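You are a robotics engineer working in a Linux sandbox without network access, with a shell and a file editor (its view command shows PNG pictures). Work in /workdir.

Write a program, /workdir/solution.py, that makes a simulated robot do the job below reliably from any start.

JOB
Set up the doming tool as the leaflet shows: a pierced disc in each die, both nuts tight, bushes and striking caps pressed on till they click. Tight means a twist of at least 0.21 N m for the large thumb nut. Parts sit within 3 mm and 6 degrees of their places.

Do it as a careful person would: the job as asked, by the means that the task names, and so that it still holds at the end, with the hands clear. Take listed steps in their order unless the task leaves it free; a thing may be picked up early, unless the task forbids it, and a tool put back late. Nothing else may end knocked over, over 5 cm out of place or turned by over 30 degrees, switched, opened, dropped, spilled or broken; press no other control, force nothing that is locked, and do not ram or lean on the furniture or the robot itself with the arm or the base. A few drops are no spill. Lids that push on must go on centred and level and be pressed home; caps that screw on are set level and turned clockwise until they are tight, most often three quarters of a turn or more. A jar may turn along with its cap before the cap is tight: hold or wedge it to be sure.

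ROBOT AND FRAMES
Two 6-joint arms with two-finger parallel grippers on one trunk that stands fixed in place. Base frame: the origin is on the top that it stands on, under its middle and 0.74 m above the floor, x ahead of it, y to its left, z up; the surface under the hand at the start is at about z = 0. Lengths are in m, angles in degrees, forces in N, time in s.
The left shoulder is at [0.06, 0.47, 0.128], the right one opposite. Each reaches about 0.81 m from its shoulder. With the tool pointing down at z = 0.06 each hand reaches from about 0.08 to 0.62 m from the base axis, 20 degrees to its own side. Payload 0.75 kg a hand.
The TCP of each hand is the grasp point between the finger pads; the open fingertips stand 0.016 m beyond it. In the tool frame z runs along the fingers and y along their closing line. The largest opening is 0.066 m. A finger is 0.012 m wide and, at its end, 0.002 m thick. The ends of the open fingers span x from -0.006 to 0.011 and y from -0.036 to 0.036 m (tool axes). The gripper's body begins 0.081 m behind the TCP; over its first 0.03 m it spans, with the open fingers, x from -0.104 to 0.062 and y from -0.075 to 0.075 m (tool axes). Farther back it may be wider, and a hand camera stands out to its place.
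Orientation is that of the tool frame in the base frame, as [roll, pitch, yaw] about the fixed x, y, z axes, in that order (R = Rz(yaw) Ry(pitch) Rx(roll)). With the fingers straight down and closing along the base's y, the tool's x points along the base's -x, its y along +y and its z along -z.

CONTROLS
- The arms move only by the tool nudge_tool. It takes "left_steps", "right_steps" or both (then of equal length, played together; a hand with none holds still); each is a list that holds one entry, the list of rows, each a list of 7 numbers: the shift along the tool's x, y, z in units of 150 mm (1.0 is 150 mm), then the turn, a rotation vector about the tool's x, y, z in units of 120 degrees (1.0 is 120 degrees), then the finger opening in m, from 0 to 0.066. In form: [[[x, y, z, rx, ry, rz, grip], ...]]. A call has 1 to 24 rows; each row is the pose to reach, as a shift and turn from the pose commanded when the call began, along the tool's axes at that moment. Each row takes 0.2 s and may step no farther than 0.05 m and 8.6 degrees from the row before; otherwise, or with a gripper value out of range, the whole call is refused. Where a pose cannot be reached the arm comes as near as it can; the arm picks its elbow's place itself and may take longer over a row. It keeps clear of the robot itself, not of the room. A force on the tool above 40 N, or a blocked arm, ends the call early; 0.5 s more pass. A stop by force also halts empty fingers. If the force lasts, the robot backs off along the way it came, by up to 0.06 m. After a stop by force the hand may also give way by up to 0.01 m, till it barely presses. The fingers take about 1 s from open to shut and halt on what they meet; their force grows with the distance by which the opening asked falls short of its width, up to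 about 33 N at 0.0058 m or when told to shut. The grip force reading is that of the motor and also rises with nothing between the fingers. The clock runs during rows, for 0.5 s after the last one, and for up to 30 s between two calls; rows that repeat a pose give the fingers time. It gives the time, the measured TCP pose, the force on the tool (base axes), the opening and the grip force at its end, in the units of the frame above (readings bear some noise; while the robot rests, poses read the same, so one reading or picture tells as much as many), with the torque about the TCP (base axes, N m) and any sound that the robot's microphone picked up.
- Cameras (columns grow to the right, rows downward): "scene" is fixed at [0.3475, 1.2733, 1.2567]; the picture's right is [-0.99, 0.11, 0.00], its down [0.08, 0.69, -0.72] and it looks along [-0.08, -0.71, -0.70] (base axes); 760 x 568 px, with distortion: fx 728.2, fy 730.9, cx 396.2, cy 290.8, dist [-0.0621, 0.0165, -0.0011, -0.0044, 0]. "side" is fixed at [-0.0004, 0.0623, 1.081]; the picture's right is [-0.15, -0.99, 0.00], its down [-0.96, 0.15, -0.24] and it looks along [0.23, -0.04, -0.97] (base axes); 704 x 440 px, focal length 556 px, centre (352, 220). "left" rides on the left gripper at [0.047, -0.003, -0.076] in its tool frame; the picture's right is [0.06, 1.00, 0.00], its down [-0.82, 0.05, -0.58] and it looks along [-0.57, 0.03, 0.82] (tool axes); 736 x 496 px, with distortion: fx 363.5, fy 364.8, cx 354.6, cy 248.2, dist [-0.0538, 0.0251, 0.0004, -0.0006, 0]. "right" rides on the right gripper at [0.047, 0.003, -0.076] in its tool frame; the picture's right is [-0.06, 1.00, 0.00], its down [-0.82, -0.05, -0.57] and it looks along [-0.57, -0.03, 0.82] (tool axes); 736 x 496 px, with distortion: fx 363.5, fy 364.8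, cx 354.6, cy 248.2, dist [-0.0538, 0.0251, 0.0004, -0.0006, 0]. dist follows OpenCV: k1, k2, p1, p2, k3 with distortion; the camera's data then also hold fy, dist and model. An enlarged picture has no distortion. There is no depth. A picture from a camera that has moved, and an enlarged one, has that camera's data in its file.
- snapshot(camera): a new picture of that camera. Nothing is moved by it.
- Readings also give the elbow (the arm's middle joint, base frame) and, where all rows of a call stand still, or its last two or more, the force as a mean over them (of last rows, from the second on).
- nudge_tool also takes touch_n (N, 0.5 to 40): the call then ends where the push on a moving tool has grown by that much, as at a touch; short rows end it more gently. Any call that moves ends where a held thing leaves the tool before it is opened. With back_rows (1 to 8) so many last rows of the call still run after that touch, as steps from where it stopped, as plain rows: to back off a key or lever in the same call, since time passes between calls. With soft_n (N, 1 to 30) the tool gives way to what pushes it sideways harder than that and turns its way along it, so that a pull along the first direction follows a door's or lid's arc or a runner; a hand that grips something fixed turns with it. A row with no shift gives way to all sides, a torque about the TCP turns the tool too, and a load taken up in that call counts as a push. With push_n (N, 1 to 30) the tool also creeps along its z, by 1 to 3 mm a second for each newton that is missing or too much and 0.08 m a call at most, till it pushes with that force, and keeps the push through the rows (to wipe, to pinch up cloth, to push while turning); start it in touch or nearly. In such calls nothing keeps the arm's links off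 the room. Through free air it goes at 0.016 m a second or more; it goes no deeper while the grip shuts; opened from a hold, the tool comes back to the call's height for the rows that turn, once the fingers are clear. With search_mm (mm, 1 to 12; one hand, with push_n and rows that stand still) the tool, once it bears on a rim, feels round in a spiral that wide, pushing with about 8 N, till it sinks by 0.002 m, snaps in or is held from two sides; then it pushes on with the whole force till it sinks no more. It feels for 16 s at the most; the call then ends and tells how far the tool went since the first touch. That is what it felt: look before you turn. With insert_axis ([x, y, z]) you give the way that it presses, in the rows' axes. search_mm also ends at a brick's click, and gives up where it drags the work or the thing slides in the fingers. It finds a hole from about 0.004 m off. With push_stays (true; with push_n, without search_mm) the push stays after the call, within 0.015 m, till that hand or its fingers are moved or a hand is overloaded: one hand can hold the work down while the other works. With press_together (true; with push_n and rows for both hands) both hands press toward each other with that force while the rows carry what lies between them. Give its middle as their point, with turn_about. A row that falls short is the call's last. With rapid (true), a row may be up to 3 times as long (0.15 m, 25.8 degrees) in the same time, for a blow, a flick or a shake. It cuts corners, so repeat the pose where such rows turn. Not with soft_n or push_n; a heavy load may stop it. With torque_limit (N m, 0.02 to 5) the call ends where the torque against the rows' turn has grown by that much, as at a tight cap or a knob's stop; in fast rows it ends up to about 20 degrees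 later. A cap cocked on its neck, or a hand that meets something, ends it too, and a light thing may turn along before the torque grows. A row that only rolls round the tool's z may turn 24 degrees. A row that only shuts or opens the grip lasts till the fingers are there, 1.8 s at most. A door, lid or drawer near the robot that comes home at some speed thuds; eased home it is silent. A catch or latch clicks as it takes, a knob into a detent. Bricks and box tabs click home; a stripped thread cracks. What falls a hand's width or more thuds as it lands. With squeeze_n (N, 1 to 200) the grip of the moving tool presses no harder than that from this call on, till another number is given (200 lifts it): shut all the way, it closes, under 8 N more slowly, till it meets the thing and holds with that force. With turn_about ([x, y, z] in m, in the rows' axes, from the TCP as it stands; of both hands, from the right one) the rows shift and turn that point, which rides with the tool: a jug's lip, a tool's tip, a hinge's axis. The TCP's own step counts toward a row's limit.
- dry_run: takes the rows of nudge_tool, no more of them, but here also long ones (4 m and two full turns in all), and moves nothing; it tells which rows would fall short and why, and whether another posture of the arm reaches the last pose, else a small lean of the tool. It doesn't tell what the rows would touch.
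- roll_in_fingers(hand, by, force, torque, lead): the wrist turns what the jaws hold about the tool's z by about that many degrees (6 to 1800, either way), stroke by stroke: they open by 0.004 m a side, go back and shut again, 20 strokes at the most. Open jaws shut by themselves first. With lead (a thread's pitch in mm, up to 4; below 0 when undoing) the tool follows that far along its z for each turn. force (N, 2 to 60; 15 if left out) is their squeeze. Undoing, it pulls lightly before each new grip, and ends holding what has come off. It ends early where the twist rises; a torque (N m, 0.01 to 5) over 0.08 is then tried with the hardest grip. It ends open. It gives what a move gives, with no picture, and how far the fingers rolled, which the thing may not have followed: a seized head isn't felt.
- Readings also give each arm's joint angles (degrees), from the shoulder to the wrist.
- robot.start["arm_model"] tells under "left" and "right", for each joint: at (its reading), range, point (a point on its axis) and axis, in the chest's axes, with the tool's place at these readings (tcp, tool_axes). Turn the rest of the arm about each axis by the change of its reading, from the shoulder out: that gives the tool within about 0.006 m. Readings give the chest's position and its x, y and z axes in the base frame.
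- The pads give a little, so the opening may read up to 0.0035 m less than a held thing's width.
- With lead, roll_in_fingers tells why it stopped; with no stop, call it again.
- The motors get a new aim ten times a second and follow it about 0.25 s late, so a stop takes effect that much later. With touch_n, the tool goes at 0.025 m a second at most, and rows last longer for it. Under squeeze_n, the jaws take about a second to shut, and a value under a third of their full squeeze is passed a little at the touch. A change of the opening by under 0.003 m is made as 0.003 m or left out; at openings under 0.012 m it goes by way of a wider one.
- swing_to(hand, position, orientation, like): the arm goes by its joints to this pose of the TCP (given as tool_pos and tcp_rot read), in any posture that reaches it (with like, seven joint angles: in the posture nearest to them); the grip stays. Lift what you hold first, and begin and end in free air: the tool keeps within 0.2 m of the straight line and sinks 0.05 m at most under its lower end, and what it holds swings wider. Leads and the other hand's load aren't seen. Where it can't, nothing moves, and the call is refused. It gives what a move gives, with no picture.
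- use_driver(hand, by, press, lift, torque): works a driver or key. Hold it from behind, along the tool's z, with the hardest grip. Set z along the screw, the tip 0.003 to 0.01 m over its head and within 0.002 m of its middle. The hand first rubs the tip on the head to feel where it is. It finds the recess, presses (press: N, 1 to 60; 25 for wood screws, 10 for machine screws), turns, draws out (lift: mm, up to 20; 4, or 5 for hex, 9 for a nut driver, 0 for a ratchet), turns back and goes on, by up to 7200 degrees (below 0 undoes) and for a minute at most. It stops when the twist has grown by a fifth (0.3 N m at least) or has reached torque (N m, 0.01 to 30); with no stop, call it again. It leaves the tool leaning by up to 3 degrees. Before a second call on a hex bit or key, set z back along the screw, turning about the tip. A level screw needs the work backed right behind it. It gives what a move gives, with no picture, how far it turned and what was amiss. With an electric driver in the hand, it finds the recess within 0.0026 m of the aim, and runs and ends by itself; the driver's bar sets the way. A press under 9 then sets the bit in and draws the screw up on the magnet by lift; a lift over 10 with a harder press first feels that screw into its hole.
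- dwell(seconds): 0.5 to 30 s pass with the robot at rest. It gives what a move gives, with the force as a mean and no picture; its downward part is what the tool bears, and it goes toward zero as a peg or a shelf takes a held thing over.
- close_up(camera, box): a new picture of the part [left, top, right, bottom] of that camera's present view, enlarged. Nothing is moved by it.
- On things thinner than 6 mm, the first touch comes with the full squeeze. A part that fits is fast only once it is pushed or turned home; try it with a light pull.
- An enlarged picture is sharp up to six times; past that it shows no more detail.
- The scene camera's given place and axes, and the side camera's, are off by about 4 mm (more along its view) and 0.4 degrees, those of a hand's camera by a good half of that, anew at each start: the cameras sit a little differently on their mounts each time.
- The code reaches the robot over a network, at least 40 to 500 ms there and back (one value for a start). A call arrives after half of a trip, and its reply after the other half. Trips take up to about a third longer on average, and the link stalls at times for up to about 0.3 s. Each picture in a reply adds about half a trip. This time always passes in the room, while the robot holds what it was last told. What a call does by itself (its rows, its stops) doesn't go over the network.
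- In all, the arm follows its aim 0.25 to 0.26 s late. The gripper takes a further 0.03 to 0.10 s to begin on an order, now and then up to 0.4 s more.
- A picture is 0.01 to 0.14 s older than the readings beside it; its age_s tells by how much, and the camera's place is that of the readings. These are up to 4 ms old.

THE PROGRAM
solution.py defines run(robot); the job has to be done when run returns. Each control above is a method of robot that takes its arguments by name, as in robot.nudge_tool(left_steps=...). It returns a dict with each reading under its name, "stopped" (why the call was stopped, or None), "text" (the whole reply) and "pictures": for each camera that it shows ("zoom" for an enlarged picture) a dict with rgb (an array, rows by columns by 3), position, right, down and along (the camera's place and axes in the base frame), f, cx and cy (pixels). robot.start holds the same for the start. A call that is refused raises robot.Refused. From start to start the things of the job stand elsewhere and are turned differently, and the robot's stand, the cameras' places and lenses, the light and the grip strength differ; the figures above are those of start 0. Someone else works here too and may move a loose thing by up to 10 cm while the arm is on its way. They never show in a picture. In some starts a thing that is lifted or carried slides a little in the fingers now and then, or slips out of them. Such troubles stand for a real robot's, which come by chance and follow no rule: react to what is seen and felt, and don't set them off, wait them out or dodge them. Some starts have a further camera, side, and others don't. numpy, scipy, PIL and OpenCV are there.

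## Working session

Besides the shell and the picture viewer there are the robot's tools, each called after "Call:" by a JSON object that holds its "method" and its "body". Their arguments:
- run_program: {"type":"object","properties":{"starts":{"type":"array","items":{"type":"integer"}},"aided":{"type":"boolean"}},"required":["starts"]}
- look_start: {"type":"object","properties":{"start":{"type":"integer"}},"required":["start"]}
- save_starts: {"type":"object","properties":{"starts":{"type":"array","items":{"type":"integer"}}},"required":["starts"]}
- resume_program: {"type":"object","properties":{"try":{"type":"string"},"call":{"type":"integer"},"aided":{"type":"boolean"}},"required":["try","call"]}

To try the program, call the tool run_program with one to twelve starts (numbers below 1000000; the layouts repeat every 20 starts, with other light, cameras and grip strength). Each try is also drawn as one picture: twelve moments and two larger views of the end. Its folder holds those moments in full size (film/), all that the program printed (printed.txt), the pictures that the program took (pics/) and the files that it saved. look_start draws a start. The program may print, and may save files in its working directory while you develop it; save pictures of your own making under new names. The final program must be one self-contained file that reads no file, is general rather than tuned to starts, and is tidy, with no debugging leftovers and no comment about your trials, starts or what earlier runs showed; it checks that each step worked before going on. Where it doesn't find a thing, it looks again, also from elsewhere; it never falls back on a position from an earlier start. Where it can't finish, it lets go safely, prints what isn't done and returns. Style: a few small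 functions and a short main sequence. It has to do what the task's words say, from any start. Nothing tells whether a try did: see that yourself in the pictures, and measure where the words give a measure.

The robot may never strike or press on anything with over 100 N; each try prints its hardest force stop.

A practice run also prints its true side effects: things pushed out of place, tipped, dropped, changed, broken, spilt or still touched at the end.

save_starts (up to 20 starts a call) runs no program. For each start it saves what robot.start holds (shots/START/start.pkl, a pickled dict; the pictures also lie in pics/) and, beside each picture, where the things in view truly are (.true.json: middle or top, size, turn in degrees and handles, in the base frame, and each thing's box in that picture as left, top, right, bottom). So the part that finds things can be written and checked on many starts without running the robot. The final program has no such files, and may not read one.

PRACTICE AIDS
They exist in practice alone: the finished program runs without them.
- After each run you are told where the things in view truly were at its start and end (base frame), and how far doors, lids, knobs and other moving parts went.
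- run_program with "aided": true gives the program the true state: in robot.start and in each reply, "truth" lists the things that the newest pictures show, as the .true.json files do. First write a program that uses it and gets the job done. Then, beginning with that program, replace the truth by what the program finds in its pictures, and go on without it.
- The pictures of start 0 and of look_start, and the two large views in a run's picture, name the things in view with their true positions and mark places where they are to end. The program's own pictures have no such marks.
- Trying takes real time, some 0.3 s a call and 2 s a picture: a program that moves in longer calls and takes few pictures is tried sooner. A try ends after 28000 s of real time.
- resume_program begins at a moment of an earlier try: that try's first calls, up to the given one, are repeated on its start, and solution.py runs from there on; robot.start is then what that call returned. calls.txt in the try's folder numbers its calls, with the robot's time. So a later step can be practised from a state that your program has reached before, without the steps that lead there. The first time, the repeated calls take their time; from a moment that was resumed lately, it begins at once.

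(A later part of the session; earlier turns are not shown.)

```bash
cd /workdir && cat src/40_vision.py src/50_calibrate.py
```

```text
# ---------------------------------------------------------------- pictures

class Picture:
    """A picture of a hand camera, as log brightness and two log colour ratios."""

    def __init__(self, arm, data):
        self.arm, self.opening = arm, arm.opening
        self.joints = arm.inverse(camera_pose(data) @ inv(arm.given_mount))
        self.focal = np.float32([data["f"], data.get("fy", data["f"])])
        self.centre = np.float32([data["cx"], data["cy"]]) - 0.5
        self.lens = data.get("dist", np.zeros(5))
        red, green, blue = cv2.split(np.log(cv2.GaussianBlur(data["rgb"].astype(np.float32), (0, 0), 0.8) + 6))
        self.image = cv2.merge([(red + green + blue) / 3, 2.5 * (red - green), 2 * (blue - green)])
        self.place_camera()
        self.mask_fingers()

    def place_camera(self):
        self.camera = self.arm.forward(self.joints + self.arm.offset) @ self.arm.mount

    @cached_property
    def edge_tensor(self):
        """For each pixel, the strength and direction of the edge there."""
        smooth = cv2.GaussianBlur(self.image, (0, 0), 1.2)
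        gx, gy = cv2.Sobel(smooth, -1, 1, 0) / 8, cv2.Sobel(smooth, -1, 0, 1) / 8
        xx, xy, yy = (cv2.transform(product, np.ones((1, 3))) for product in (gx * gx, gx * gy, gy * gy))
        return cv2.merge([xx, xy, yy]) * (self.clear / (xx + yy + 0.035 ** 2))[..., None]

    def mask_fingers(self):
        self.clear = np.zeros(self.image.shape[:2], np.uint8)
        self.clear[1:-1, 1:-1] = 1
        for finger in (half for shadow in FINGER_SHADOWS for half in both_fingers(shadow, self.opening)):
            corners = apply(inv(self.arm.mount), finger * MM)
            pixels = corners[:, :2] / corners[:, 2:] * self.focal + self.centre
            cv2.fillConvexPoly(self.clear, cv2.convexHull(pixels.astype(np.int32)), 0)
        self.clear = cv2.erode(self.clear, np.ones((7, 7)))

    def unmasked(self):
        """This picture for what lies between the fingers, and so can't be hidden by them."""
        picture = copy(self)
        picture.clear = np.pad(np.ones_like(self.clear[4:-4, 4:-4]), 4)
        vars(picture).pop("edge_tensor", None)
        return picture

    def without(self, things):
        """The mask of the pixels that show neither the fingers nor these things."""
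        clear = self.clear.copy()
        for frame, length, width, height, radius in (body for thing in things for body in thing.solid):
            ring = round_edge(0, radius + MM, 0, (0, 0))[0]
            rim = ring + np.sign(ring) * [length, width, 0]
            corners = apply(inv(self.camera) @ frame, np.vstack([rim - height * Z, rim + height * Z]))
            if corners[:, 2].min() > 0:
                cv2.fillConvexPoly(clear, cv2.convexHull(self.pixels(corners).astype(np.int32)), 0)
        return clear

    def pixels(self, points):
        """Where points in the camera's frame appear; far outside for those that it can't see."""
        depth = np.maximum(points[..., 2], 1e-3)
        a, b = np.clip(points[..., 0] / depth, -1.5, 1.5), np.clip(points[..., 1] / depth, -1.5, 1.5)
        k1, k2, p1, p2, _ = map(float, self.lens)
        square = a * a + b * b
        gain = 1 + square * (k1 + k2 * square) + 2 * (p1 * b + p2 * a)
        return np.stack([a * gain + p2 * square, b * gain + p1 * square], -1) * self.focal + self.centre

    def in_view(self, points, others=()):
        """Which of these world points the picture shows, past the fingers and these other things."""
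        seen = sample(self.clear, self.pixels(apply(inv(self.camera), points))) > 0
        seen[seen] = ~hidden(self.camera[:3, 3], points[seen], others)
        return seen

    def nearness(self, point):
        """How well the picture shows the surroundings of this point."""
        return self.in_view(point + box_of_shifts(20, 10)).mean() / norm(point - self.camera[:3, 3])

    def outline(self, shape, frame, others=()):
        """The edge points, with their directions, that a shape at this pose shows; in the shape's frame."""
        points, tangents = shape.outline(apply(inv(frame), self.camera[:3, 3]))
        seen = self.in_view(apply(frame, points), others)
        return points[seen], tangents[seen]

    def find_edges(self, points, tangents, reach, image=None):
        """Near each point (camera frame), the likeliest edge across its tangent: pixel, normal and strength."""
        pixels = self.pixels(points)
        along = unit(self.pixels(points + 1e-4 * tangents) - pixels)
        normal = along[:, ::-1] * [-1, 1]
        steps = np.arange(-1.5 * reach - 1, 1.5 * reach + 1.1, 0.5)
        line = pixels[:, None] + steps[:, None] * normal[:, None]
        profile = sum(sample(self.image if image is None else image, line + side * along[:, None])
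                      for side in (-1.5, 0, 1.5)) / 3
        slope = norm(np.atleast_3d(profile[:, 2:] - profile[:, :-2]), axis=-1)
        before, at, after = slope[:, :-2], slope[:, 1:-1], slope[:, 2:]
        strength = (at / (at + 0.06)) ** 2 * (at >= after) * (at > before)
        strength *= sample(self.clear, line[:, 2:-2])
        best = np.arange(len(points)), (strength * np.exp(-0.5 * (steps[2:-2] / reach) ** 2)).argmax(1)
        fine = np.clip((before - after)[best] / np.minimum((before - 2 * at + after)[best], -1e-9), -1, 1)
        return pixels + (steps[2:-2][best[1]] + fine / 4)[:, None] * normal, normal, strength[best]

    def edge_score(self, points, tangents, shifts):
        """How many of the points (camera frame) lie on a matching edge, for each shift of them all."""
        a, b = unit(self.pixels(points + 1e-4 * tangents) - self.pixels(points)).T
        weights = np.c_[b * b - a * a / 2, -3 * a * b, a * a - b * b / 2].astype(np.float32)
        values = sample(self.edge_tensor, self.pixels(np.float32(shifts)[:, None] + np.float32(points)))
        return values.reshape(len(shifts), -1) @ weights.ravel()


def sample(image, pixels):
    flat = pixels.astype(np.float32).reshape(len(pixels), -1, 2)
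    values = cv2.remap(image, flat, None, cv2.INTER_LINEAR) if flat.size else np.zeros(0, image.dtype)
    return values.reshape(pixels.shape[:-1] + image.shape[2:])


def refine(sights, frames, size, reaches, images=None):
    """Fit unknowns x (in units of their expected spread) to the edges in pictures.

    sights: (picture, points, tangents); frames(x): for each sight the pose of its points in the camera's frame.
    Returns x and, for each sight, how well each point lies on an edge."""
    x = np.zeros(size)
    start = frames(x)
    rates = np.array([[np.r_[b[:3, 3] - a[:3, 3], turn_vector(b[:3, :3] @ a[:3, :3].T)] / 0.01
                       for a, b in zip(start, frames(0.01 * e))] for e in np.eye(size)]).transpose(1, 2, 0)
    for reach in reaches:
        found = [picture.find_edges(apply(frame, points), tangents @ frame[:3, :3].T, reach, images and images[picture])
                 for (picture, points, tangents), frame in zip(sights, frames(x))]
        for _ in range(2):
            matrix, gradient, fits = np.eye(size), x.copy(), []
            for (picture, points, _), (edge, normal, strength), frame, rate in zip(sights, found, frames(x), rates):
                seen = apply(frame, points)
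                error = ((picture.pixels(seen) - edge) * normal).sum(1)
                pull = np.c_[normal, -(normal * seen[:, :2]).sum(1) / seen[:, 2]] * picture.focal[0] / seen[:, 2:]
                rows = np.c_[pull, np.cross(seen - frame[:3, 3], pull)] @ rate
                weight = strength / (1 + (error / (0.4 * reach)) ** 2) ** 2 / max(1, 0.4 * reach) ** 2
                matrix += rows.T @ (weight[:, None] * rows)
                gradient += rows.T @ (weight * error)
                fits.append(np.minimum(strength / 0.2, 1) * np.exp(-(error / 1.1) ** 4))
            x = x - np.linalg.solve(matrix, gradient)
    return x, fits


def scan(pictures, shape, frame, shifts, others=()):
    """The share of the shape's outline that lies on edges, for each of these world shifts of its pose."""
    total, count = np.zeros(len(shifts)), 20
    for picture in pictures:
        points, tangents = picture.outline(shape, frame, others)
        if len(points):
            view, thin = inv(picture.camera), slice(None, None, 1 + len(points) // 90)
            seen = view @ frame
            total += picture.edge_score(apply(seen, points[thin]), tangents[thin] @ seen[:3, :3].T,
                                        shifts @ view[:3, :3].T)
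            count += len(points[thin])
    return total / count - 0.002 * norm(shifts, axis=1) / MM


def fit(pictures, shape, frame, spread, others=(), reaches=(3, 2, 1.5)):
    """The shape's pose fitted to the pictures' edges, and the share of its outline that then lies on one.

    spread: 6 x n, the twists about the shape's middle by which the pose may be off."""
    sights = [(picture, *picture.outline(shape, frame, others)) for picture in pictures]
    sights = [sight for sight in sights if len(sight[1]) > 5]
    if not sights:
        return frame, 0.0
    views, centred = [inv(sight[0].camera) for sight in sights], frame @ pose(position=shape.middle)

    def placed(x):
        return nudged(centred, spread @ x) @ pose(position=-shape.middle)

    x, fits = refine(sights, lambda x: [view @ placed(x) for view in views], spread.shape[1], reaches)
    fits = np.concatenate(fits)
    return placed(x), fits.sum() / (len(fits) + 15)


def spread(shift, rise, lean, spin=0):
    """Expected errors of a pose: sideways and upward in mm, leaning and spinning in degrees."""
    return np.diag([shift * MM, shift * MM, rise * MM, lean * DEG, lean * DEG, spin * DEG])


def box_of_shifts(reach, step, rises=(0,)):
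    side = np.arange(-reach, reach + step / 2, step)
    return np.stack(np.meshgrid(side, side, rises), -1).reshape(-1, 3) * MM
# ---------------------------------------------------------------- calibration

# Ranges of log brightness, log(R/G) and log(B/G), each relative to the table's.
COLOURS = {
    "left board": [(-0.7, 2), (0.18, 0.5), (-0.42, -0.04)],
    "bolster": [(-1.3, 0.5), (-0.02, 0.18), (0.07, 0.4)],
    "plate": [(-1.3, 2), (-0.2, 0.04), (0.12, 0.5)],
    "die": [(-0.6, 2), (0.03, 0.2), (0.02, 0.22)],
    "disc": [(-0.6, 2), (0.05, 0.28), (-0.1, 0.2)],
    "sleeve": [(-3, 2), (0.74, 3), (-0.4, 0.3)],
    "nut": [(-1.2, 2), (0.03, 0.5), (-1.3, -0.3)],
    "bush": [(-1.5, 2), (0.42, 0.85), (-0.8, -0.24)],
    "cap": [(-1.2, 2), (0.03, 0.46), (-3, -0.42)],
}
COLOURS["right board"] = COLOURS["left board"]
COLOURS["washer"] = COLOURS["punch"] = COLOURS["die"]
FINGERTIP = np.array([4, 0, 16]) * MM
MOUNT_SPREAD = np.repeat([4 * MM, 0.25 * DEG], 3)
OFFSET_SPREAD = np.array([0.3, 1, 1, 4, 3, 4]) * DEG
FLAT_SPREAD = np.array([20 * MM, 20 * MM, 0.2 * MM, 0.05 * DEG, 0.05 * DEG, 8 * DEG])


def likeness(picture, colours, name):
    """How well pixel values of this picture fit a named colour, from 0 to 1."""
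    values = (colours - picture.arm.table_colour) / np.float32([1, 2.5, 2])
    low, high = np.float32(COLOURS[name]).T
    inside = np.minimum(values - low, high - values) / np.float32([0.2, 0.05, 0.05])
    return np.clip(inside.min(-1) + 0.5, 0, 1)


def table_grid(x_range, y_range, z, step):
    return np.stack(np.meshgrid(np.arange(*x_range, step), np.arange(*y_range, step), z, indexing="ij"), -1).squeeze()


def learn_table_colour(arm, pictures):
    """The table is the greenest large thing in view; all colours are judged against it."""
    grid, colours = table_grid((0.1, 0.44), (-0.6, 0.6), 0, 0.005), []
    for picture in pictures:
        pixels = picture.pixels(apply(inv(picture.camera), grid))
        colours.append(sample(picture.image, pixels)[sample(picture.clear, pixels) > 0])
    colours = np.vstack(colours)
    arm.table_colour = np.median(colours[abs(colours[:, 1] - np.percentile(colours[:, 1], 22)) < 0.1], axis=0)


def mosaic(pictures, points, name, hidden=()):
    """The share of the pictures that show this colour at these points, and how many pictures show them at all."""
    total = count = 0
    for picture in pictures:
        pixels = picture.pixels(apply(inv(picture.camera), points))
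        clear = sample(picture.without(hidden), pixels)
        total = total + clear * likeness(picture, sample(picture.image, pixels), name)
        count = count + clear
    return total / np.maximum(count, 1), count


def find_slab(pictures, kind, y_range, headings, z=0.0):
    """Roughly where a large oblong thing lies, by its colour."""
    step, (length, width, height) = 0.004, SHAPES[kind].block[1] * [2, 2, 1]
    grid = table_grid((0.04, 0.56), (y_range[0] - 0.16, y_range[1] + 0.16), z + height, step)
    share, count = mosaic(pictures, grid, kind)
    evidence = ((share - 0.4) * (count > 0)).astype(np.float32)
    a, b = np.mgrid[-38:39, -38:39] * step
    best = []
    for heading in headings:
        along, across = a * np.cos(heading) + b * np.sin(heading), b * np.cos(heading) - a * np.sin(heading)
        beyond = np.maximum(abs(along) - length / 2, abs(across) - width / 2)
        score = cv2.filter2D(evidence, -1, np.float32(2 * (beyond < 0) - 1 * (beyond < 0.016)))[30:-30, 40:-40]
        spot = np.unravel_index(score.argmax(), score.shape)
        best.append((score[spot], heading, *grid[30:-30, 40:-40][spot][:2]))
    _, heading, x, y = max(best)
    return Thing(kind, pose(turn(heading * Z), [x, y, z]))


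def calibrate_mount(arm, pictures):
    """Find where the hand camera truly sits, from the outline of its open fingers."""
    picture, opening = pictures[0], np.mean([each.opening for each in pictures])
    lines = [line for finger in both_fingers(FINGER_EDGE, opening) for line in zip(finger, finger[1:])]
    points, tangents, _ = Shape(lines=lines).edges
    blend = np.log(sum(np.exp(each.image[..., 0]) for each in pictures))
    dark = cv2.GaussianBlur(np.float32(blend < np.median(blend[picture.clear > 0]) - 0.55), (0, 0), 2)
    picture.clear[:] = 1
    for image, reaches in (dark, (40, 24, 12, 6)), (blend, (3, 2, 1.5)):
        x, _ = refine([(picture, points, tangents)], lambda x: [inv(nudged(arm.mount, x * MOUNT_SPREAD))],
                      6, reaches, {picture: image})
        arm.mount = nudged(arm.mount, x * MOUNT_SPREAD)
    for each in pictures:
        each.place_camera()
        each.mask_fingers()


def calibrate_joints(pictures, landmarks, reaches, images=None):
    """Fit the joint offsets, the cameras' turn about the fingertips and the landmarks to all pictures at once."""
    arms = list(dict.fromkeys(picture.arm for picture in pictures))
    before = [(arm.offset, arm.mount) for arm in arms], [thing.frame for thing in landmarks]
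    sights = [(picture, *picture.outline(thing.shape, thing.frame, set(landmarks) - {thing}), thing)
              for picture in pictures for thing in landmarks]
    sights = [sight for sight in sights if len(sight[1]) > 15]

    def place(x):
        for arm, (offset, mount), change in zip(arms, before[0], x[:9 * len(arms)].reshape(-1, 9)):
            arm.offset = offset + change[:6] * OFFSET_SPREAD
            arm.mount = pose(turn(change[6:] * 0.1 * DEG), FINGERTIP) @ shifted(mount, -FINGERTIP)
        for thing, frame, change in zip(landmarks, before[1], x[9 * len(arms):].reshape(-1, 6)):
            thing.frame = nudged(frame, change * FLAT_SPREAD)
        for picture in pictures:
            picture.place_camera()
        return [inv(sight[0].camera) @ sight[3].frame for sight in sights]

    x, fits = refine([sight[:3] for sight in sights], place, 9 * len(arms) + 6 * len(landmarks), reaches, images)
    place(x)
    return np.concatenate(fits).mean()


def calibrate_arm(arm, pictures):
    """Calibrate one arm on the parts board before it and on the bolster, and return these two."""
    learn_table_colour(arm, pictures)
    calibrate_mount(arm, pictures)
    board = find_slab(pictures, arm.side + " board", np.sort(arm.sign * np.array([0.08, 0.48])),
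                      np.arange(-12, 13, 3) * DEG)
    woods = {}
    for picture in pictures:
        wood = cv2.morphologyEx(likeness(picture, picture.image, board.kind), cv2.MORPH_CLOSE, np.ones((31, 31)))
        woods[picture] = cv2.GaussianBlur(cv2.morphologyEx(wood, cv2.MORPH_OPEN, np.ones((9, 9))), (0, 0), 2)
    for reaches in (40, 30), (20, 12, 8):
        calibrate_joints(pictures, [board], reaches, woods)
    calibrate_joints(pictures, [board], (6, 4, 3))
    beside = board.frame[1, 3] - arm.sign * 0.275
    bolster = find_slab(pictures, "bolster", (beside - 0.09, beside + 0.09), np.arange(0, 180, 4) * DEG)
    for reaches in (10, 6), (4, 3):
        calibrate_joints(pictures, [board, bolster], reaches)
    return board, bolster


def join_arms(arms, landmarks, pictures):
    """Swing each arm, with what it has found, about its shoulder till both agree on the bolster's place."""
    (_, left), (_, right) = landmarks
    levers = [np.cross(Z, bolster.middle - arm.shoulder)[:2] for arm, (_, bolster) in zip(arms, landmarks)]
    swings = np.linalg.solve(np.array(levers).T * [1, -1], (right.middle - left.middle)[:2])
    for arm, things, swing in zip(arms, landmarks, swings):
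        arm.offset = arm.offset + swing * np.eye(6)[0]
        for thing in things:
            thing.frame = pose(turn(swing * Z), arm.shoulder) @ shifted(thing.frame, -arm.shoulder)
    for picture in pictures:
        picture.place_camera()
```

```bash
cd /workdir && cat src/60_find.py src/70_bench.py
```

```text
# ---------------------------------------------------------------- finding parts

REVERSIBLE = "sleeve", "nut", "washer", "disc", "plate"
FLAT = "disc", "washer"
SURE = 1.15
LOOKALIKES = ("bolster", "die", "punch", "disc", "washer"), ("cap", "nut"), ("sleeve",), ("bush",)
GOOD_LOOK = {"die": 0.48, "punch": 0.48, "disc": 0.5, "washer": 0.55}


def with_axis(shape, axis, middle):
    """The pose of a turned part with this axis and middle."""
    tip = np.arccos(np.clip(axis[2], -1, 1)) * unit(np.cross(Z, axis) + 1e-9 * X)
    return pose(turn(tip), middle) @ pose(position=-shape.middle)


def colour_match(pictures, thing, others):
    """The share of the part's body that shows the part's colour in the pictures."""
    points, total, count = apply(thing.frame, thing.shape.flesh), 0, 3
    for picture in pictures:
        seen = points[picture.in_view(points, others)]
        pixels = picture.pixels(apply(inv(picture.camera), seen))
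        total += likeness(picture, sample(picture.image, pixels), thing.kind).sum() if len(seen) else 0
        count += len(seen)
    return total / count


def piercing(pictures, disc, others):
    """How thickly the pictures show edges on the face of a disc."""
    points, values = apply(disc.frame, box_of_shifts(12, 2)), [np.zeros(20)]
    for picture in pictures:
        seen = points[picture.in_view(points, others)]
        if len(seen):
            values.append(sample(picture.edge_tensor, picture.pixels(apply(inv(picture.camera), seen)))[:, ::2].sum(1))
    return np.concatenate(values).mean()


def colour_spots(pictures, kind, others, area):
    """Places where the pictures agree on a lump of this part's colour that no other thing explains, best first."""
    shape, step = SHAPES[kind], 0.004
    grid = table_grid(*area, np.arange(0.003, 0.02 + max(shape.height, shape.radius), 0.006), step)
    alike = [other for other in others if any(other.kind in family and kind in family for family in LOOKALIKES)]
    share, count = mosaic(pictures, grid.reshape(len(grid), -1, 3), kind, alike)
    share = (share * np.minimum(count / 2.5, 1)).reshape(grid.shape[:3])
    width = shape.radius / step
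    lump = gaussian_filter(share, (0.6 * width, 0.6 * width, 0.6), mode="nearest")
    lump -= 0.8 * gaussian_filter(share, (1.6 * width, 1.6 * width, 0.6), mode="nearest")
    peaks = (lump == maximum_filter(lump, (int(1.5 * width) | 1,) * 2 + (30,))) & (lump > 0.06)
    return grid[peaks][np.argsort(-lump[peaks])]


def best_pose(pictures, kind, frames, shifts, others, tries=1, doubt=None):
    """Of these poses, each shifted about, the one that fits the pictures best.

    The part's `score` is above 1 where edges and colour surely bear it out; `evidence` weighs it against rivals."""
    shape, scored, parts = SHAPES[kind], [], []
    doubt = spread(3, 2, 0.5 if kind in FLAT else 5) if doubt is None else doubt
    for frame in frames:
        scores = scan(pictures, shape, frame, shifts, others)
        scored.append((scores.max(), shifted(frame, shifts[scores.argmax()])))
    for _, frame in sorted(scored, key=lambda pair: -pair[0])[:tries]:
        for reaches in (4, 3), (2, 1.5):
            frame, sharp = fit(pictures, shape, frame, doubt, others, reaches)
        part = Thing(kind, frame)
        part.edges = (sharp + scan(pictures, shape, frame, ORIGIN[None], others)[0]) / 2 / GOOD_LOOK.get(kind, 0.6)
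        part.score = part.edges * min(1, 0.3 + colour_match(pictures, part, others) / 0.6)
        if kind == "disc":
            part.score *= min(1, piercing(pictures, part, others) / 0.5)
        part.evidence = (part.score - 0.6) * sum(len(p.outline(shape, frame, others)[0]) for p in pictures)
        parts.append(part)
    return best(parts)


def close_pose(pictures, kind, frames, shifts, others, doubt, tries=1):
    """The best pose of a part that is expected here and seen from near by. Glare may have spoilt its colour."""
    part = best_pose(pictures, kind, frames, shifts, others, tries, doubt)
    part.score = max(part.score, 0.75 * part.edges)
    if kind == "disc":
        match_lattice(pictures[0], part, others, doubt)
    return part


def fine_detail(image):
    return np.float32(image) - cv2.GaussianBlur(np.float32(image), (0, 0), 2)


def match_lattice(picture, disc, others, doubt):
    """Pin a disc down by its bars, as its thin rim is easily mistaken for an edge of the die."""
    spins, matches = turn(np.arange(0, 360, 4)[:, None] * DEG * Z), []
    drawings = [fine_detail(cv2.polylines(np.zeros((77, 77), np.uint8), np.int32(32 * (BARS @ spin[:2, :2].T + 19)),
                                          False, 255, 1, cv2.LINE_AA, 4)) for spin in spins]
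    for side, lean in product(disc.either_way_up, (-5 * DEG, 0, 5 * DEG)):
        side = nudged(side, np.r_[ORIGIN, lean * picture.camera[:3, 0]])
        pixels = picture.pixels(apply(inv(picture.camera) @ side, box_of_shifts(25, 0.5, [0.45]))).reshape(101, 101, 2)
        face = np.tanh(fine_detail(sample(picture.image, pixels)) / 0.05) * sample(picture.clear, pixels)[..., None]
        for spin, drawing in zip(spins, drawings):
            match = norm([cv2.matchTemplate(face[..., band], drawing, cv2.TM_CCORR_NORMED) for band in (0, 2)], axis=0)
            y, x = np.unravel_index(match.argmax(), match.shape)
            matches.append((match.max() * (1 - abs(lean)), side @ pose(spin, np.array([x - 12, y - 12, 0]) * MM / 2)))
    score, frame = max(matches, key=lambda pair: pair[0])
    frame, _ = fit([picture], LATTICE, frame, np.c_[doubt, np.r_[ORIGIN, 2 * DEG * frame[:3, 2]]], others, (2, 2, 2, 1.5))
    disc.score, disc.frame = score / 0.25, in_line(disc, frame[:3, 2], apply(frame, disc.shape.middle))


def best(parts):
    return max(parts, key=lambda part: part.evidence)


def tipped(shape, axis, middle, tilts):
    """Poses about this middle with the axis tipped to all sides by these angles, some 20 degrees apart."""
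    base = with_axis(shape, axis, middle)[:3, :3]
    return [with_axis(shape, base @ turn(around * Z) @ turn(tilt * DEG * Y) @ Z, middle) for tilt in tilts
            for around in np.linspace(0, 2 * np.pi, round(1 + 18 * np.sin(tilt * DEG)), endpoint=False)]


def polish(pictures, part, others):
    """The part's pose, after trying whether it truly leans otherwise or lies the other way round."""
    for _ in range(3):
        axis, shifts = part.frame[:3, 2], box_of_shifts(4, 2, (-2.5, 0, 2.5, 5))
        rivals = [best_pose(pictures, part.kind, tipped(part.shape, axis, part.middle, (12, 24)), shifts, others, 3)]
        if part.kind not in REVERSIBLE:
            flipped = tipped(part.shape, -axis, part.middle, (0,))
            rivals.append(best_pose(pictures, part.kind, flipped, box_of_shifts(10, 2), others))
        if best(rivals).evidence < part.evidence * (1.25 if part.kind in FLAT else 1.05):
            break
        part = best(rivals)
    return part


def floors(spot, kind, others):
    """The heights at which a part near this spot may stand."""
    tops = {0.0}
    for thing in others:
        if thing.shape.block is not None or thing.kind == kind + " stand":
            top = thing.frame[2, 3] + thing.solid[0][3] * 2
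            if distance(np.r_[spot[:2], top], thing.solid[:1]) < 0.02:
                tops.add(round(top, 3))
    return sorted(tops)


def find_parts(pictures, kind, wanted, others, area):
    """Parts of this kind that are not among the others, best first."""
    shape, parts = SHAPES[kind], []
    spots = colour_spots(pictures, kind, others, area)[:wanted + 5]
    views = [sorted(pictures, key=lambda picture: -picture.nearness(spot))[:4] for spot in spots]
    for spot, near in zip(spots, views):
        frames = [pose(position=[*spot[:2], z]) for z in floors(spot, kind, others)]
        parts.append(best_pose(near, kind, frames, box_of_shifts(12, 2), others))
        if parts[-1].score > 0.9:
            parts[-1] = polish(near, parts[-1], others)
    for index, (spot, near) in enumerate(zip(spots, views)):
        sure = apart([part for part in parts if part.score > SURE])
        if len(sure) < wanted and not any(distance(spot, part.solid) < 5 * MM for part in sure):
            frames = tipped(shape, Z, spot, (22, 45, 68, 90, 115, 150, 180)[:4 if kind in REVERSIBLE else 7])
            frames = [shifted(frame, (0.003 - Thing(kind, frame).lowest) * Z) for frame in frames]
            lying = best_pose(near, kind, frames, box_of_shifts(12, 3, (-3, 1, 5)), others, 5)
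            parts[index] = best([parts[index], polish(near, lying, others) if lying.score > 0.65 else lying])
    return apart([part for part in parts if part.score > 0.85])


def find_plate(pictures, y_range):
    """The guide plate, on its rails, on the table or aslant between them; none if it isn't there."""
    plates = []
    for height, doubt in (0.021, spread(4, 2, 1, 3)), (0.008, spread(5, 8, 6, 3)):
        plate = find_slab(pictures, "plate", y_range, np.arange(0, 180, 4) * DEG, height)
        for reaches in (12, 8), (8, 5), (3, 2):
            plate.frame, plate.score = fit(pictures, plate.shape, plate.frame, doubt, reaches=reaches)
        plates += [plate] * int(plate.score > 0.4)
    return apart(plates)


def apart(parts):
    """These parts, best first, without those that overlap a better one."""
    kept = []
    for part in sorted(parts, key=lambda part: -part.score):
        if all(distance(apply(part.frame, part.shape.flesh), other.solid).min() > 0 for other in kept):
            kept.append(part)
    return kept


def in_line(part, line, middle):
    """The part's pose, moved to this middle and tipped a little so that its axis runs along this line."""
    axis = part.frame[:3, 2]
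    return pose(turn(np.cross(axis, np.sign(axis @ line) * line)), middle) @ shifted(part.frame, -part.middle)


def levelled(part):
    """The part's pose, set quite upright if it is nearly so: then it stands on something flat."""
    return in_line(part, Z, part.middle) if tilt(part.frame) < 4 * DEG else part.frame
# ---------------------------------------------------------------- the bench

# Places from which a hand looks at a strip of the table: x, y from the strip's middle, z, heading and pitch.
VIEWS = [(0.20, 0, 0.23, 0, -10), (0.31, 0.11, 0.23, -90, -8), (0.38, 0, 0.24, -165, -10),
         (0.29, -0.14, 0.21, -88, -5), (0.21, -0.17, 0.21, 5, -10), (0.32, -0.13, 0.22, 75, -8)]
FIXTURES = {
    "left board": [("disc stand", 5, 0), ("disc stand", 5, 75), ("washer stand", -60, -30), ("washer stand", -60, 85),
                   ("sleeve peg", 5, -78), ("sleeve peg", -55, -78), ("nut peg", -102, -50), ("nut peg", -102, 45)],
    "right board": [("holder", 88, 0), ("holder", 88, 85)],
}
PARTS = {"plate": 1, "sleeve": 2, "bush": 2, "cap": 2, "nut": 2, "die": 2, "punch": 2, "disc": 2, "washer": 2}


class Bench:
    """The arms and all that is known of the things before them."""

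    def __init__(self, robot):
        self.arms = [Arm(robot, "left"), Arm(robot, "right")]
        self.fixed, self.loose, self.assembly, self.tried = [], [], [], []
        self.held = self.grasp = None

    def things(self, *leave_out):
        return [thing for thing in self.assembly + self.fixed + self.loose if thing not in leave_out]

    def missing(self, kind):
        return PARTS[kind] - sum(thing.kind == kind for thing in self.things() + [self.held] * bool(self.held))

    def hand_is_full(self):
        width = GRIPS[self.held.kind][0] * MM if self.held else np.inf
        return self.arm.opening > 0.7 * width and "left the tool" not in self.arm.stopped

    def place(self, x, height):
        """The pose of a seat, given in mm on the bolster."""
        return self.assembly[0].frame @ pose(position=np.array([x, 0, height]) * MM)

    @property
    def far_edge(self):
        return self.fixed[0].frame[0, 3] + 0.125

    @property
    def surroundings(self):
        """Bodies to keep out of: the leaflet, what stands behind it, the camera's column and the arms' bases."""
        slope = pose(turn(29 * DEG * Y), [self.far_edge + 0.01, 0, 0]) @ pose(position=0.5 * X)
        return [(slope, 0.5, 1, 0.5, 0), (pose(position=[self.far_edge + 0.575, 0, 0]), 0.5, 1, 1, 0),
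                (pose(position=[0, -0.03, 0]), 0.01, 0.08, 1, 0.05),
                *[(pose(position=arm.shoulder * [1, 1, 0]), 0, 0, 0.09, 0.117) for arm in self.arms]]

    def obstacles(self, place, *leave_out):
        """The bodies that a hand at this place could meet."""
        near = [thing for thing in self.things(*leave_out) if norm(thing.middle - place) < 0.18 + thing.shape.extent]
        return [body for thing in near for body in thing.solid] + self.surroundings

    def use(self, arm):
        """Give the room over the table to this arm, and park the other."""
        if arm is not self.arm:
            self.park()
            self.arm = arm

    def park(self):
        self.travel(pose(hand_axes(0), [0.28, 0.56 * self.arm.sign, 0.22]))

    def travel(self, goal):
        """Carry the hand, and what it holds, over all that stands on the way to this pose."""
        arm, start = self.arm, self.arm.tool
        way = np.linspace(start[:2, 3], goal[:2, 3], 12)
        tops = [apply(body[0], body[3] * Z)[2] + (body[4] if abs(body[0][2, 2]) < 0.9 else 0)
                for thing in self.things() for body in thing.solid
                if norm(way - body[0][:2, 3], axis=1).min() < 0.15 + body[1]]
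        points = hand_points(arm.opening)[0]
        if self.held:
            points = np.vstack([points, apply(inv(self.grasp), self.held.shape.edges[0])])
        ends = [shifted(end, max(0, max(tops + [0.04]) + 0.02 - apply(end, points)[:, 2].min()) * Z)
                for end in (start, goal)]
        inward = [shifted(end, min(0, self.far_edge - 0.08 - end[0, 3]) * X) if self.fixed else end for end in ends]
        arm.move(*[within_reach(arm, stop) for stop in (ends[0], *inward, ends[1])])
        arm.move(goal, step=0.015)

    def look_round(self, middle):
        """Pictures from all sides of the strip of the table about this y."""
        arm, pictures = self.arm, []
        for x, y, z, heading, pitch in VIEWS:
            view = pose(hand_axes(heading * DEG * arm.sign, pitch * DEG), [x, middle + y * arm.sign, z])
            (arm.move if pictures else self.travel)(within_reach(arm, view))
            pictures.append(arm.look())
        return pictures

    def survey(self):
        """Look at both boards and the bolster, calibrate the arms on them, and find the parts."""
        found, pictures = {}, []
        for arm in self.arms[::-1]:
            self.use(arm)
            arm.move(pose(hand_axes(0), [0.3, 0.275 * arm.sign - 0.045, 0.27]))
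            own = [arm.look()]
            learn_table_colour(arm, own)
            board = find_slab(own, arm.side + " board", np.sort(arm.sign * np.array([0.1, 0.46])), [0])
            own += self.look_round(board.frame[1, 3])
            found[arm] = calibrate_arm(arm, own)
            pictures += own
        (left, bolster), (right, _) = landmarks = [found[arm] for arm in self.arms]
        join_arms(self.arms, landmarks, pictures)
        calibrate_joints(pictures, [left, right, bolster], (4, 3, 2))
        self.assembly = [bolster]
        self.fixed = [left, right] + [Thing(kind, board.frame @ pose(position=np.array([x, y, 9]) * MM))
                                      for board in (left, right) for kind, x, y in FIXTURES[board.kind]]
        self.search(pictures)

    def look_again(self, y):
        """New pictures of the strip of the table about this y, with the assembly found in them anew."""
        if not self.held:
            self.use(self.arms[int(y < (self.fixed[0].frame[1, 3] + self.fixed[1].frame[1, 3]) / 2)])
            self.arm.grip = WIDE_OPEN
        pictures = self.look_round(y)
        if abs(self.assembly[0].frame[1, 3] - y) < 0.15 and not self.see_assembly(pictures):
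            plated = any(thing.kind == "plate" for thing in self.assembly)
            slab = find_slab(pictures, "plate" if plated else "bolster", (y - 0.2, y + 0.2),
                             np.arange(0, 180, 3) * DEG, 0.06 * plated).frame
            half_turn = pose(turn(np.pi * Z * (slab[:3, 0] @ self.assembly[0].frame[:3, 0] < 0)), -0.06 * plated * Z)
            self.see_assembly(pictures, slab @ half_turn)
        return pictures

    def see_assembly(self, pictures, guess=None, behind=()):
        """Move the known assembly to where the pictures show it, behind these things. False if they don't."""
        group, frame = Group([thing for thing in self.assembly if thing.kind != "disc"]), self.assembly[0].frame
        others = self.loose + [self.held] * bool(self.held) + list(behind)
        seen, shifts = frame if guess is None else guess, box_of_shifts(6, 1)
        seen = shifted(seen, shifts[scan(pictures, group, seen, shifts, others).argmax()])
        if guess is not None:
            seen, _ = fit(pictures, group, seen, spread(5, 0.3, 0.02, 3), others, (10, 6, 4))
        for reaches in (4, 3), (2, 1.5):
            seen, share = fit(pictures, group, seen, spread(1, 0.3, 0.02, 0.2), others, reaches)
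        note("assembly", self.arm, self.assembly[0], seen, share)
        if share > 0.42:
            for thing in self.assembly:
                thing.frame = seen @ inv(frame) @ thing.frame
        return share > 0.42

    def forget_moved(self, pictures):
        """Forget the loose parts that these pictures should show and don't."""
        for part in list(self.loose):
            near = [picture for picture in pictures if picture.nearness(part.middle) > 2.5]
            seen = best_pose(near, part.kind, [part.frame], box_of_shifts(4, 2), self.things(part))
            if len(near) > 1 and seen.score < 0.6:
                self.loose.remove(part)

    def search(self, pictures):
        """Add the missing parts that the pictures show."""
        left, right = self.fixed[:2]
        area = (0.07, self.far_edge + 0.025), (right.frame[1, 3] - 0.28, left.frame[1, 3] + 0.26)
        for kind in filter(self.missing, PARTS):
            if kind == "plate":
                found = find_plate(pictures, area[1])
            else:
                found = find_parts(pictures, kind, self.missing(kind), self.things(), area)
            taken = self.surroundings + [body for part in self.loose for body in part.solid]
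            self.loose += [part for part in found if distance(part.middle, taken) > 3 * MM][:self.missing(kind)]
        note("found", self.arm, None)


def within_reach(arm, tool):
    """This pose, drawn toward the shoulder or pushed from it as far as the arm needs."""
    inward = unit((arm.shoulder - tool[:3, 3]) * [1, 1, 0])
    options = [shifted(tool, step * inward) for step in sorted(np.arange(-20, 61) * 0.004, key=abs)]
    return next((option for option in options if arm.margin(option) > -2 * DEG), tool)
```

```bash
cd /workdir && cat src/75_plan.py src/80_handle.py
```

```text
# ---------------------------------------------------------------- choosing grasps

# Width, height of the grip above the part's foot, and how far the fingertips reach past it, in mm.
GRIPS = {"die": (55.8, 19, 9), "disc": (40.9, 0.5, 2.5), "sleeve": (23.4, 27, 8), "plate": (57.7, 5, 7),
         "washer": (23.4, 2, 4), "nut": (29.4, 9, 5), "bush": (52.8, 16.5, 4), "punch": (36.1, 48, 8),
         "cap": (38, 8.5, 5)}
FINGER_LEVELS = [(16, -1.1, 8.8), (10, -3, 11), (2, -6, 13.5), (-8, -10, 16), (-20, -15, 18), (-32, -20, 20),
                 (-45, -25, 23), (-58, -31, 32)]
DETOUR = 2.5
STANDOFF = pose(position=-0.045 * Z)
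Leg = namedtuple("Leg", "cost arm part frame tool goal", defaults=(np.inf, None, None, None, None, None))


def hand_points(opening):
    """Points on the hand in the tool's frame, and the room that each of them needs."""
    finger = np.array([(x, y, z) for z, low, high in FINGER_LEVELS for x in np.linspace(low, high, 3)
                       for y in (0, min(26, 2.4 + 0.42 * (16 - z)))])
    boxes = [((-25, 0, 25), np.linspace(-77, 77, 7), (-81, -110)), ((43, 62), (-10, 10), (-81, -102)),
             ((-110, -85, -60), (-30, 0, 30), (-100, -145)), ((-30, 30), (-30, 30), (-140, -170, -200))]
    body = [np.stack(np.meshgrid(*box), -1).reshape(-1, 3) for box in boxes]
    points = np.vstack([*both_fingers(finger, opening), *body]) * MM
    return points, np.interp(points[:, 2], [-0.08, 0.016], [0.008, 0])


def open_for(kind):
    return min(WIDE_OPEN, (GRIPS[kind][0] + 14) * MM)


def lies_flat(bench, part):
    """Whether a thin part lies on something so broad that the fingertips can't reach under its rim."""
    below = part.middle + round_edge(0, part.shape.radius + MM, -part.shape.height / 2 - 2 * MM, (0, 0))[0]
    covered = np.minimum(distance(below, bench.obstacles(part.middle, part)), below[:, 2]) < MM
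    return part.kind in FLAT + ("plate",) and covered.mean() > 0.7


def grasps(bench, part, frame):
    """Poses of the tool in the part's frame, for each pitch that may serve as the part lies."""
    _, height, depth = GRIPS[part.kind]
    lean = np.arccos(np.clip(frame[2, 2], -1, 1)) / DEG
    pitches = [pitch for pitch in range(-140, 141, 10) if abs(abs(pitch) - lean) <= (40 if lean < 20 else 56)]
    pad = np.array([4, 0, 16 - (height - 1.5 if lies_flat(bench, part) else depth)]) * MM
    return [pose(hand_axes(0, pitch * DEG), height * MM * Z) @ pose(position=-pad) for pitch in pitches]


def best_stance(bench, arm, part, frame, grasp, rise):
    """The cost and the tool's pose of the best way to hold the part at this pose, with `rise` of room above it."""
    spins = np.arange(0, 360, 180 if part.kind == "plate" else 15) * DEG
    options = []
    for tool in (frame @ pose(spin) @ grasp for spin in turn(spins[:, None] * Z)):
        if tool[2, 2] < -np.cos(58 * DEG) and abs(tool[2, 1]) < 0.45 and arm.margin(tool) > 0:
            stops = tool, tool @ STANDOFF, shifted(tool, rise * Z)
            margin = min(map(arm.margin, stops))
            cost = ((tilt(tool) / (30 * DEG)) ** 2 + 8 * tool[2, 1] ** 2 + 1.5 * max(0, 1 - margin / (18 * DEG)) ** 2
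                    + 0.3 * (arm.inverse(tool)[5] / np.pi) ** 2
                    + 1.5 * sum(norm((tool - tried) * [1, 1, 1, 25]) < 0.7 for tried in bench.tried))
            options += [(cost, stops)] * int(margin > 0)
    points, room = hand_points(open_for(part.kind))
    bodies, chosen = bench.obstacles(frame[:3, 3], part), (np.inf, None)
    for cost, stops in sorted(options, key=lambda option: option[0]):
        if cost < chosen[0]:
            cloud = np.array([apply(stop, points) for stop in stops])
            gap = np.minimum(distance(cloud, bodies), cloud[..., 2] + MM) - room
            cost += 2 * np.clip(1 - gap[:, room > MM].min() / (8 * MM), 0, 1) ** 2 + 4 * max(0, -gap.min() / MM)
            if cost < chosen[0] and gap.min() > -3 * MM:
                chosen = cost, stops[0]
    return chosen


def ways_to_pick(bench, part):
    ways, frames = [], [part.frame]
    if part.kind in REVERSIBLE:
        frames = [frame for frame in part.either_way_up if frame[2, 2] > -0.6]
    for arm, frame in product(bench.arms, frames):
        for grasp in grasps(bench, part, frame):
            cost, tool = best_stance(bench, arm, part, frame, grasp, 0.03)
            ways += [Leg(cost, arm, part, frame, tool)] * (tool is not None)
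    return sorted(ways, key=lambda way: way.cost)


def best_leg(bench, ways, goal, rise):
    """Of these ways to pick a part, the best one for setting it down at the goal."""
    chosen = Leg()
    for way in ways:
        if way.cost < chosen.cost:
            cost = way.cost + best_stance(bench, way.arm, way.part, goal, inv(way.frame) @ way.tool, rise)[0]
            chosen = way._replace(cost=cost, goal=goal) if cost < chosen.cost else chosen
    return chosen


def resting_places(bench, part, lying):
    """Poses in which the part can be left on clear table, those first that both arms reach best."""
    spots = table_grid((0.12, bench.far_edge - 0.04), (-0.4, 0.4), 0.006, 0.02).reshape(-1, 3)
    room = distance(spots, [body for thing in bench.things(part) for body in thing.solid] + bench.surroundings)
    room -= part.shape.extent
    cost = np.max([norm(spots - arm.shoulder, axis=1) for arm in bench.arms], 0) - 2 * np.minimum(room, 0.035)
    chosen, frames = [], []
    for spot in spots[room > 0.005][np.argsort(cost[room > 0.005])] * [1, 1, 0]:
        if len(chosen) < 5 and all(norm(spot - other) > 0.04 for other in chosen):
            chosen.append(spot)
            frames += [pose(position=spot)] * (part.kind != "punch")
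            frames += [with_axis(part.shape, unit((arm.shoulder - spot) * [1, 1, 0]), spot + part.shape.radius * Z)
                       for arm in bench.arms if lying]
    return frames


def plan(bench, part, seat, rise):
    """The next leg of the part's way to its seat: straight there, or to a place where it can be gripped anew."""
    ways, frame = ways_to_pick(bench, part), part.frame
    chosen = best_leg(bench, ways, seat, rise)
    for goal in resting_places(bench, part, frame[2, 2] < 0.7 and part.kind not in FLAT):
        if ways and chosen.cost > DETOUR + ways[0].cost:
            leg = best_leg(bench, ways, goal, 0.03)
            if leg.cost + DETOUR < chosen.cost:
                part.frame = goal
                onward = min(best_leg(bench, ways_to_pick(bench, part), seat, rise).cost, 30 - 10 * goal[2, 2])
                part.frame = frame
                chosen = min(chosen, leg._replace(cost=leg.cost + DETOUR + onward), key=lambda each: each.cost)
    return chosen
# ---------------------------------------------------------------- handling

SQUEEZE = {"disc": 4, "washer": 10}
WEIGHT = {"die": 4, "punch": 4, "plate": 1.5}
PAD = np.array([4, 0, 10]) * MM
# For each try at a seat: how far aside to aim, in mm along and across the fingers' line, and the force to give up at.
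TRIES = [(0, 0, 6.5), (0, 0, 6.5), (1.3, 0, 8), (-1.3, 0, 8), (0, 1.3, 8), (0, -1.3, 8), (2.5, 0, 10), (-2.5, 0, 10),
         (0, 0, 14)]


def follow(bench, picture, part):
    """Correct the pose of a part that ought to be at or near its known place."""
    seen = close_pose([picture], part.kind, [part.frame], box_of_shifts(7, 1), bench.things(part), spread(2, 1, 1.5, 2))
    note("check", bench.arm, part, seen.frame, seen.score)
    if seen.score < 0.75:
        raise Setback("it isn't where it should be")
    part.frame = levelled(seen)


def pick(bench, leg):
    """Grip the part as planned, after a close look, and lift it."""
    arm, part, grasp = leg.arm, leg.part, inv(leg.frame) @ leg.tool
    bench.use(arm)
    bench.tried.append(leg.tool)
    arm.grip, part.frame = open_for(part.kind), leg.frame
    bench.travel(leg.tool @ STANDOFF)
    bench.loose.remove(part)
    follow(bench, arm.look(), part)
    tool = part.frame @ grasp
    arm.move(tool @ pose(position=-0.02 * Z), shifted(tool, 0.007 * Z), step=0.012)
    arm.settle(tool[:3, 3], tolerance=1.2 * MM)
    if norm((arm.tool - tool)[:3, 3]) > 5 * MM:
        raise Setback("something is in the fingers' way")
    if lies_flat(bench, part):
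        arm.bear_down(3)
    grasp = inv(part.frame) @ arm.tool
    arm.set_grip(0, SQUEEZE.get(part.kind, 200))
    note("grip", arm, part)
    if abs(arm.opening / MM - GRIPS[part.kind][0] + 1.5) > 3.5:
        raise Setback("the fingers missed it")
    bench.held, bench.grasp = part, shifted(grasp, grasp[:3, 1] * (grasp[:3, 1] @ -grasp[:3, 3]))
    bench.tried, arm.load = [], WEIGHT.get(part.kind, 0)
    arm.move(shifted(arm.tool, 0.03 * Z), step=0.01)


def see_in_hand(bench, picture):
    """Correct the known grasp from the picture, allowing for a part that has slid or swung in the fingers."""
    part, tool, picture = bench.held, bench.arm.tool, picture.unmasked()
    if not bench.hand_is_full():
        raise Setback("it has slipped out")
    rivals = []
    for swings, slides, doubt in (([0], [0], (1, 0.3, 0.4, 0.3, 0.8, 0.3)),
                                  (range(-24, 25, 4), range(-4, 11), (1.5, 0.5, 1.5, 1, 3, 1))):
        frames = [tool @ pose(turn(swing * DEG * Y), PAD) @ shifted(inv(bench.grasp), -PAD) for swing in swings]
        shifts = np.array([(x, 0, z) for x in range(-6, 7) for z in slides]) * MM @ tool[:3, :3].T
        doubt = np.kron(np.eye(2), tool[:3, :3]) * doubt * np.repeat([MM, DEG], 3)
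        rivals.append(close_pose([picture], part.kind, frames, shifts, (), doubt, 3))
    seen = rivals[int(rivals[1].score > 1.15 * rivals[0].score + 0.05)]
    note("hand", bench.arm, part, seen.frame, rivals)
    part.frame, bench.grasp = seen.frame, inv(seen.frame) @ tool


def raised(bench, goal):
    """The goal of the held part, raised as far as the fingertips need to clear what is under them."""
    tips = apply(goal @ bench.grasp, np.vstack(both_fingers(FINGER_EDGE[1:3], bench.arm.opening)) * MM)
    points = tips + np.arange(-0.5, 10, 0.5)[:, None, None] * MM * Z
    gaps = np.minimum(distance(points, [body for thing in bench.assembly for body in thing.solid]), points[..., 2])
    return shifted(goal, (gaps.min(1) < 0).sum() * 0.5 * MM * Z * (goal[2, 2] > 0.9))


def stance(bench, goal, rise):
    """The best pose of the tool for holding its part at the goal."""
    _, tool = best_stance(bench, bench.arm, bench.held, goal, bench.grasp, rise)
    if tool is None:
        raise Setback("it can't be set down as it is held")
    return tool


def aligned(bench, goal, tool):
    """The tool's pose that holds its part at the goal, turned as nearly like this pose as may be."""
    across = goal[:3, :3].T @ tool[:3, 1]
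    spin = np.arctan2(across[1], across[0]) - np.arctan2(bench.grasp[1, 1], bench.grasp[0, 1])
    if bench.held.kind == "plate":
        spin = np.pi * round(spin / np.pi)
    return goal @ pose(turn(spin * Z)) @ bench.grasp


def line_up(bench, find_goal, entry):
    """Hold the part just over its goal, and correct by sight till two looks agree. Returns the goal."""
    arm, tool = bench.arm, stance(bench, raised(bench, find_goal(None)), entry + 0.01)
    bench.travel(shifted(tool, (entry + 0.016) * Z))
    for looks in range(5):
        picture, before = arm.look(), tool
        see_in_hand(bench, picture)
        goal = raised(bench, find_goal(picture))
        tool = aligned(bench, goal, tool)
        change = norm((tool - before)[:3, 3]) + 0.04 * norm((tool - before)[:3, 2])
        if looks and change < 2 * MM:
            break
        if change > 8 * MM:
            tool = stance(bench, goal, entry + 0.01)
            bench.travel(shifted(tool, (entry + 0.016) * Z))
        else:
            arm.move(shifted(tool, (entry + 0.008) * Z), step=0.006)
    return goal


def lower(bench, place, entry, force=6.5):
    """Let the held part down, gently where it enters. Returns how far above its place it comes to a stop."""
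    arm, foot = bench.arm, inv(bench.grasp)[:3, 3]
    arm.settle(place + (entry + 0.003) * Z, foot)
    height, stalls = (apply(arm.tool, foot) - place)[2], 0
    while height > (2 if stalls else 0.5) * MM and not (stalls > 2 or stalls and arm.force[2] + arm.load > force):
        note("lower", arm, None, place, foot)
        step = (4 + 3 * stalls) * MM if height > entry - 4 * MM or stalls else 14 * MM
        arm.creep(place + max(height - step, -(1 + 3 * stalls) * MM) * Z, foot, free=False)
        before, height = height, (apply(arm.tool, foot) - place)[2]
        stalls = stalls + 1 if before - height < MM else 0
    note("lowered", arm, None, place, foot)
    return height


def release(bench):
    """Take the load off the hand, open it and draw it back."""
    arm, tool = bench.arm, bench.arm.tool
    bench.held, arm.load = None, 0
    arm.move(tool, free=False)
    arm.set_grip(arm.opening + 0.012)
    arm.move(within_reach(arm, tool @ STANDOFF), step=0.015)


def set_down(bench, goal):
    """Leave the held part on the table at this pose, and see where it comes to rest."""
    part = bench.held
    lower(bench, line_up(bench, lambda picture: goal, 0)[:3, 3], 0)
    release(bench)
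    part.frame = goal
    follow(bench, bench.arm.look(), part)
    bench.loose.append(part)


def insert(bench, step, x):
    """Bring the held part down into its seat, with a new look and a slightly other aim if it stays on the rim."""
    def find_goal(picture):
        if picture and not bench.see_assembly([picture]):
            bench.look_again(bench.assembly[0].frame[1, 3])
        return bench.place(x, step.release)

    entry = (step.entry - step.release) * MM
    for along, across, force in TRIES:
        place, line = line_up(bench, find_goal, entry)[:3, 3], bench.arm.tool[:3, 1]
        if lower(bench, place + (along * np.cross(line, Z) + across * line) * MM, entry, force) < 3.5 * MM:
            return
    raise Setback("it doesn't go in")


def check_seat(bench, pictures, step, x):
    """Add a part to the assembly if these close pictures show it in its seat."""
    bench.see_assembly(pictures, behind=[Thing(step.kind, bench.place(x, step.seat))])
    frames = [bench.place(x, step.seat - share * step.travel) for share in np.linspace(0, 1, 1 + int(step.travel))]
    seen = close_pose(pictures, step.kind, frames, box_of_shifts(3, 1), bench.things(), spread(1, 1, 1.5, 1))
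    frame = min(frames, key=lambda frame: norm((seen.frame - frame)[:3, 3]))
    off = (seen.frame - frame)[:3, 3]
    note("seat", bench.arm, Thing(step.kind, frames[0]), seen.frame, seen.score)
    if seen.score > 0.75 and norm(off[:2]) < 1.8 * MM and abs(off[2]) < 2.5 * MM and tilt(seen.frame) < 5 * DEG:
        bench.assembly.append(Thing(step.kind, frame))
        return bench.assembly[-1]


def find_askew(bench, pictures, step, x):
    """A part that these close pictures show caught at or over its seat, if any."""
    seat, middle = bench.place(x, step.seat), pose(position=SHAPES[step.kind].middle)
    frames = [nudged(seat @ middle, np.r_[ORIGIN, lean * DEG / MM]) @ inv(middle) for lean in box_of_shifts(24, 12)]
    shifts = box_of_shifts(9, 3, np.arange(0, step.entry - step.seat + 3, 3))
    seen = close_pose(pictures, step.kind, frames, shifts, bench.things(), spread(3, 3, 5, 2), 5)
    note("seat", bench.arm, Thing(step.kind, seat), seen.frame, seen.score)
    return seen if seen.score > 0.85 else None
```

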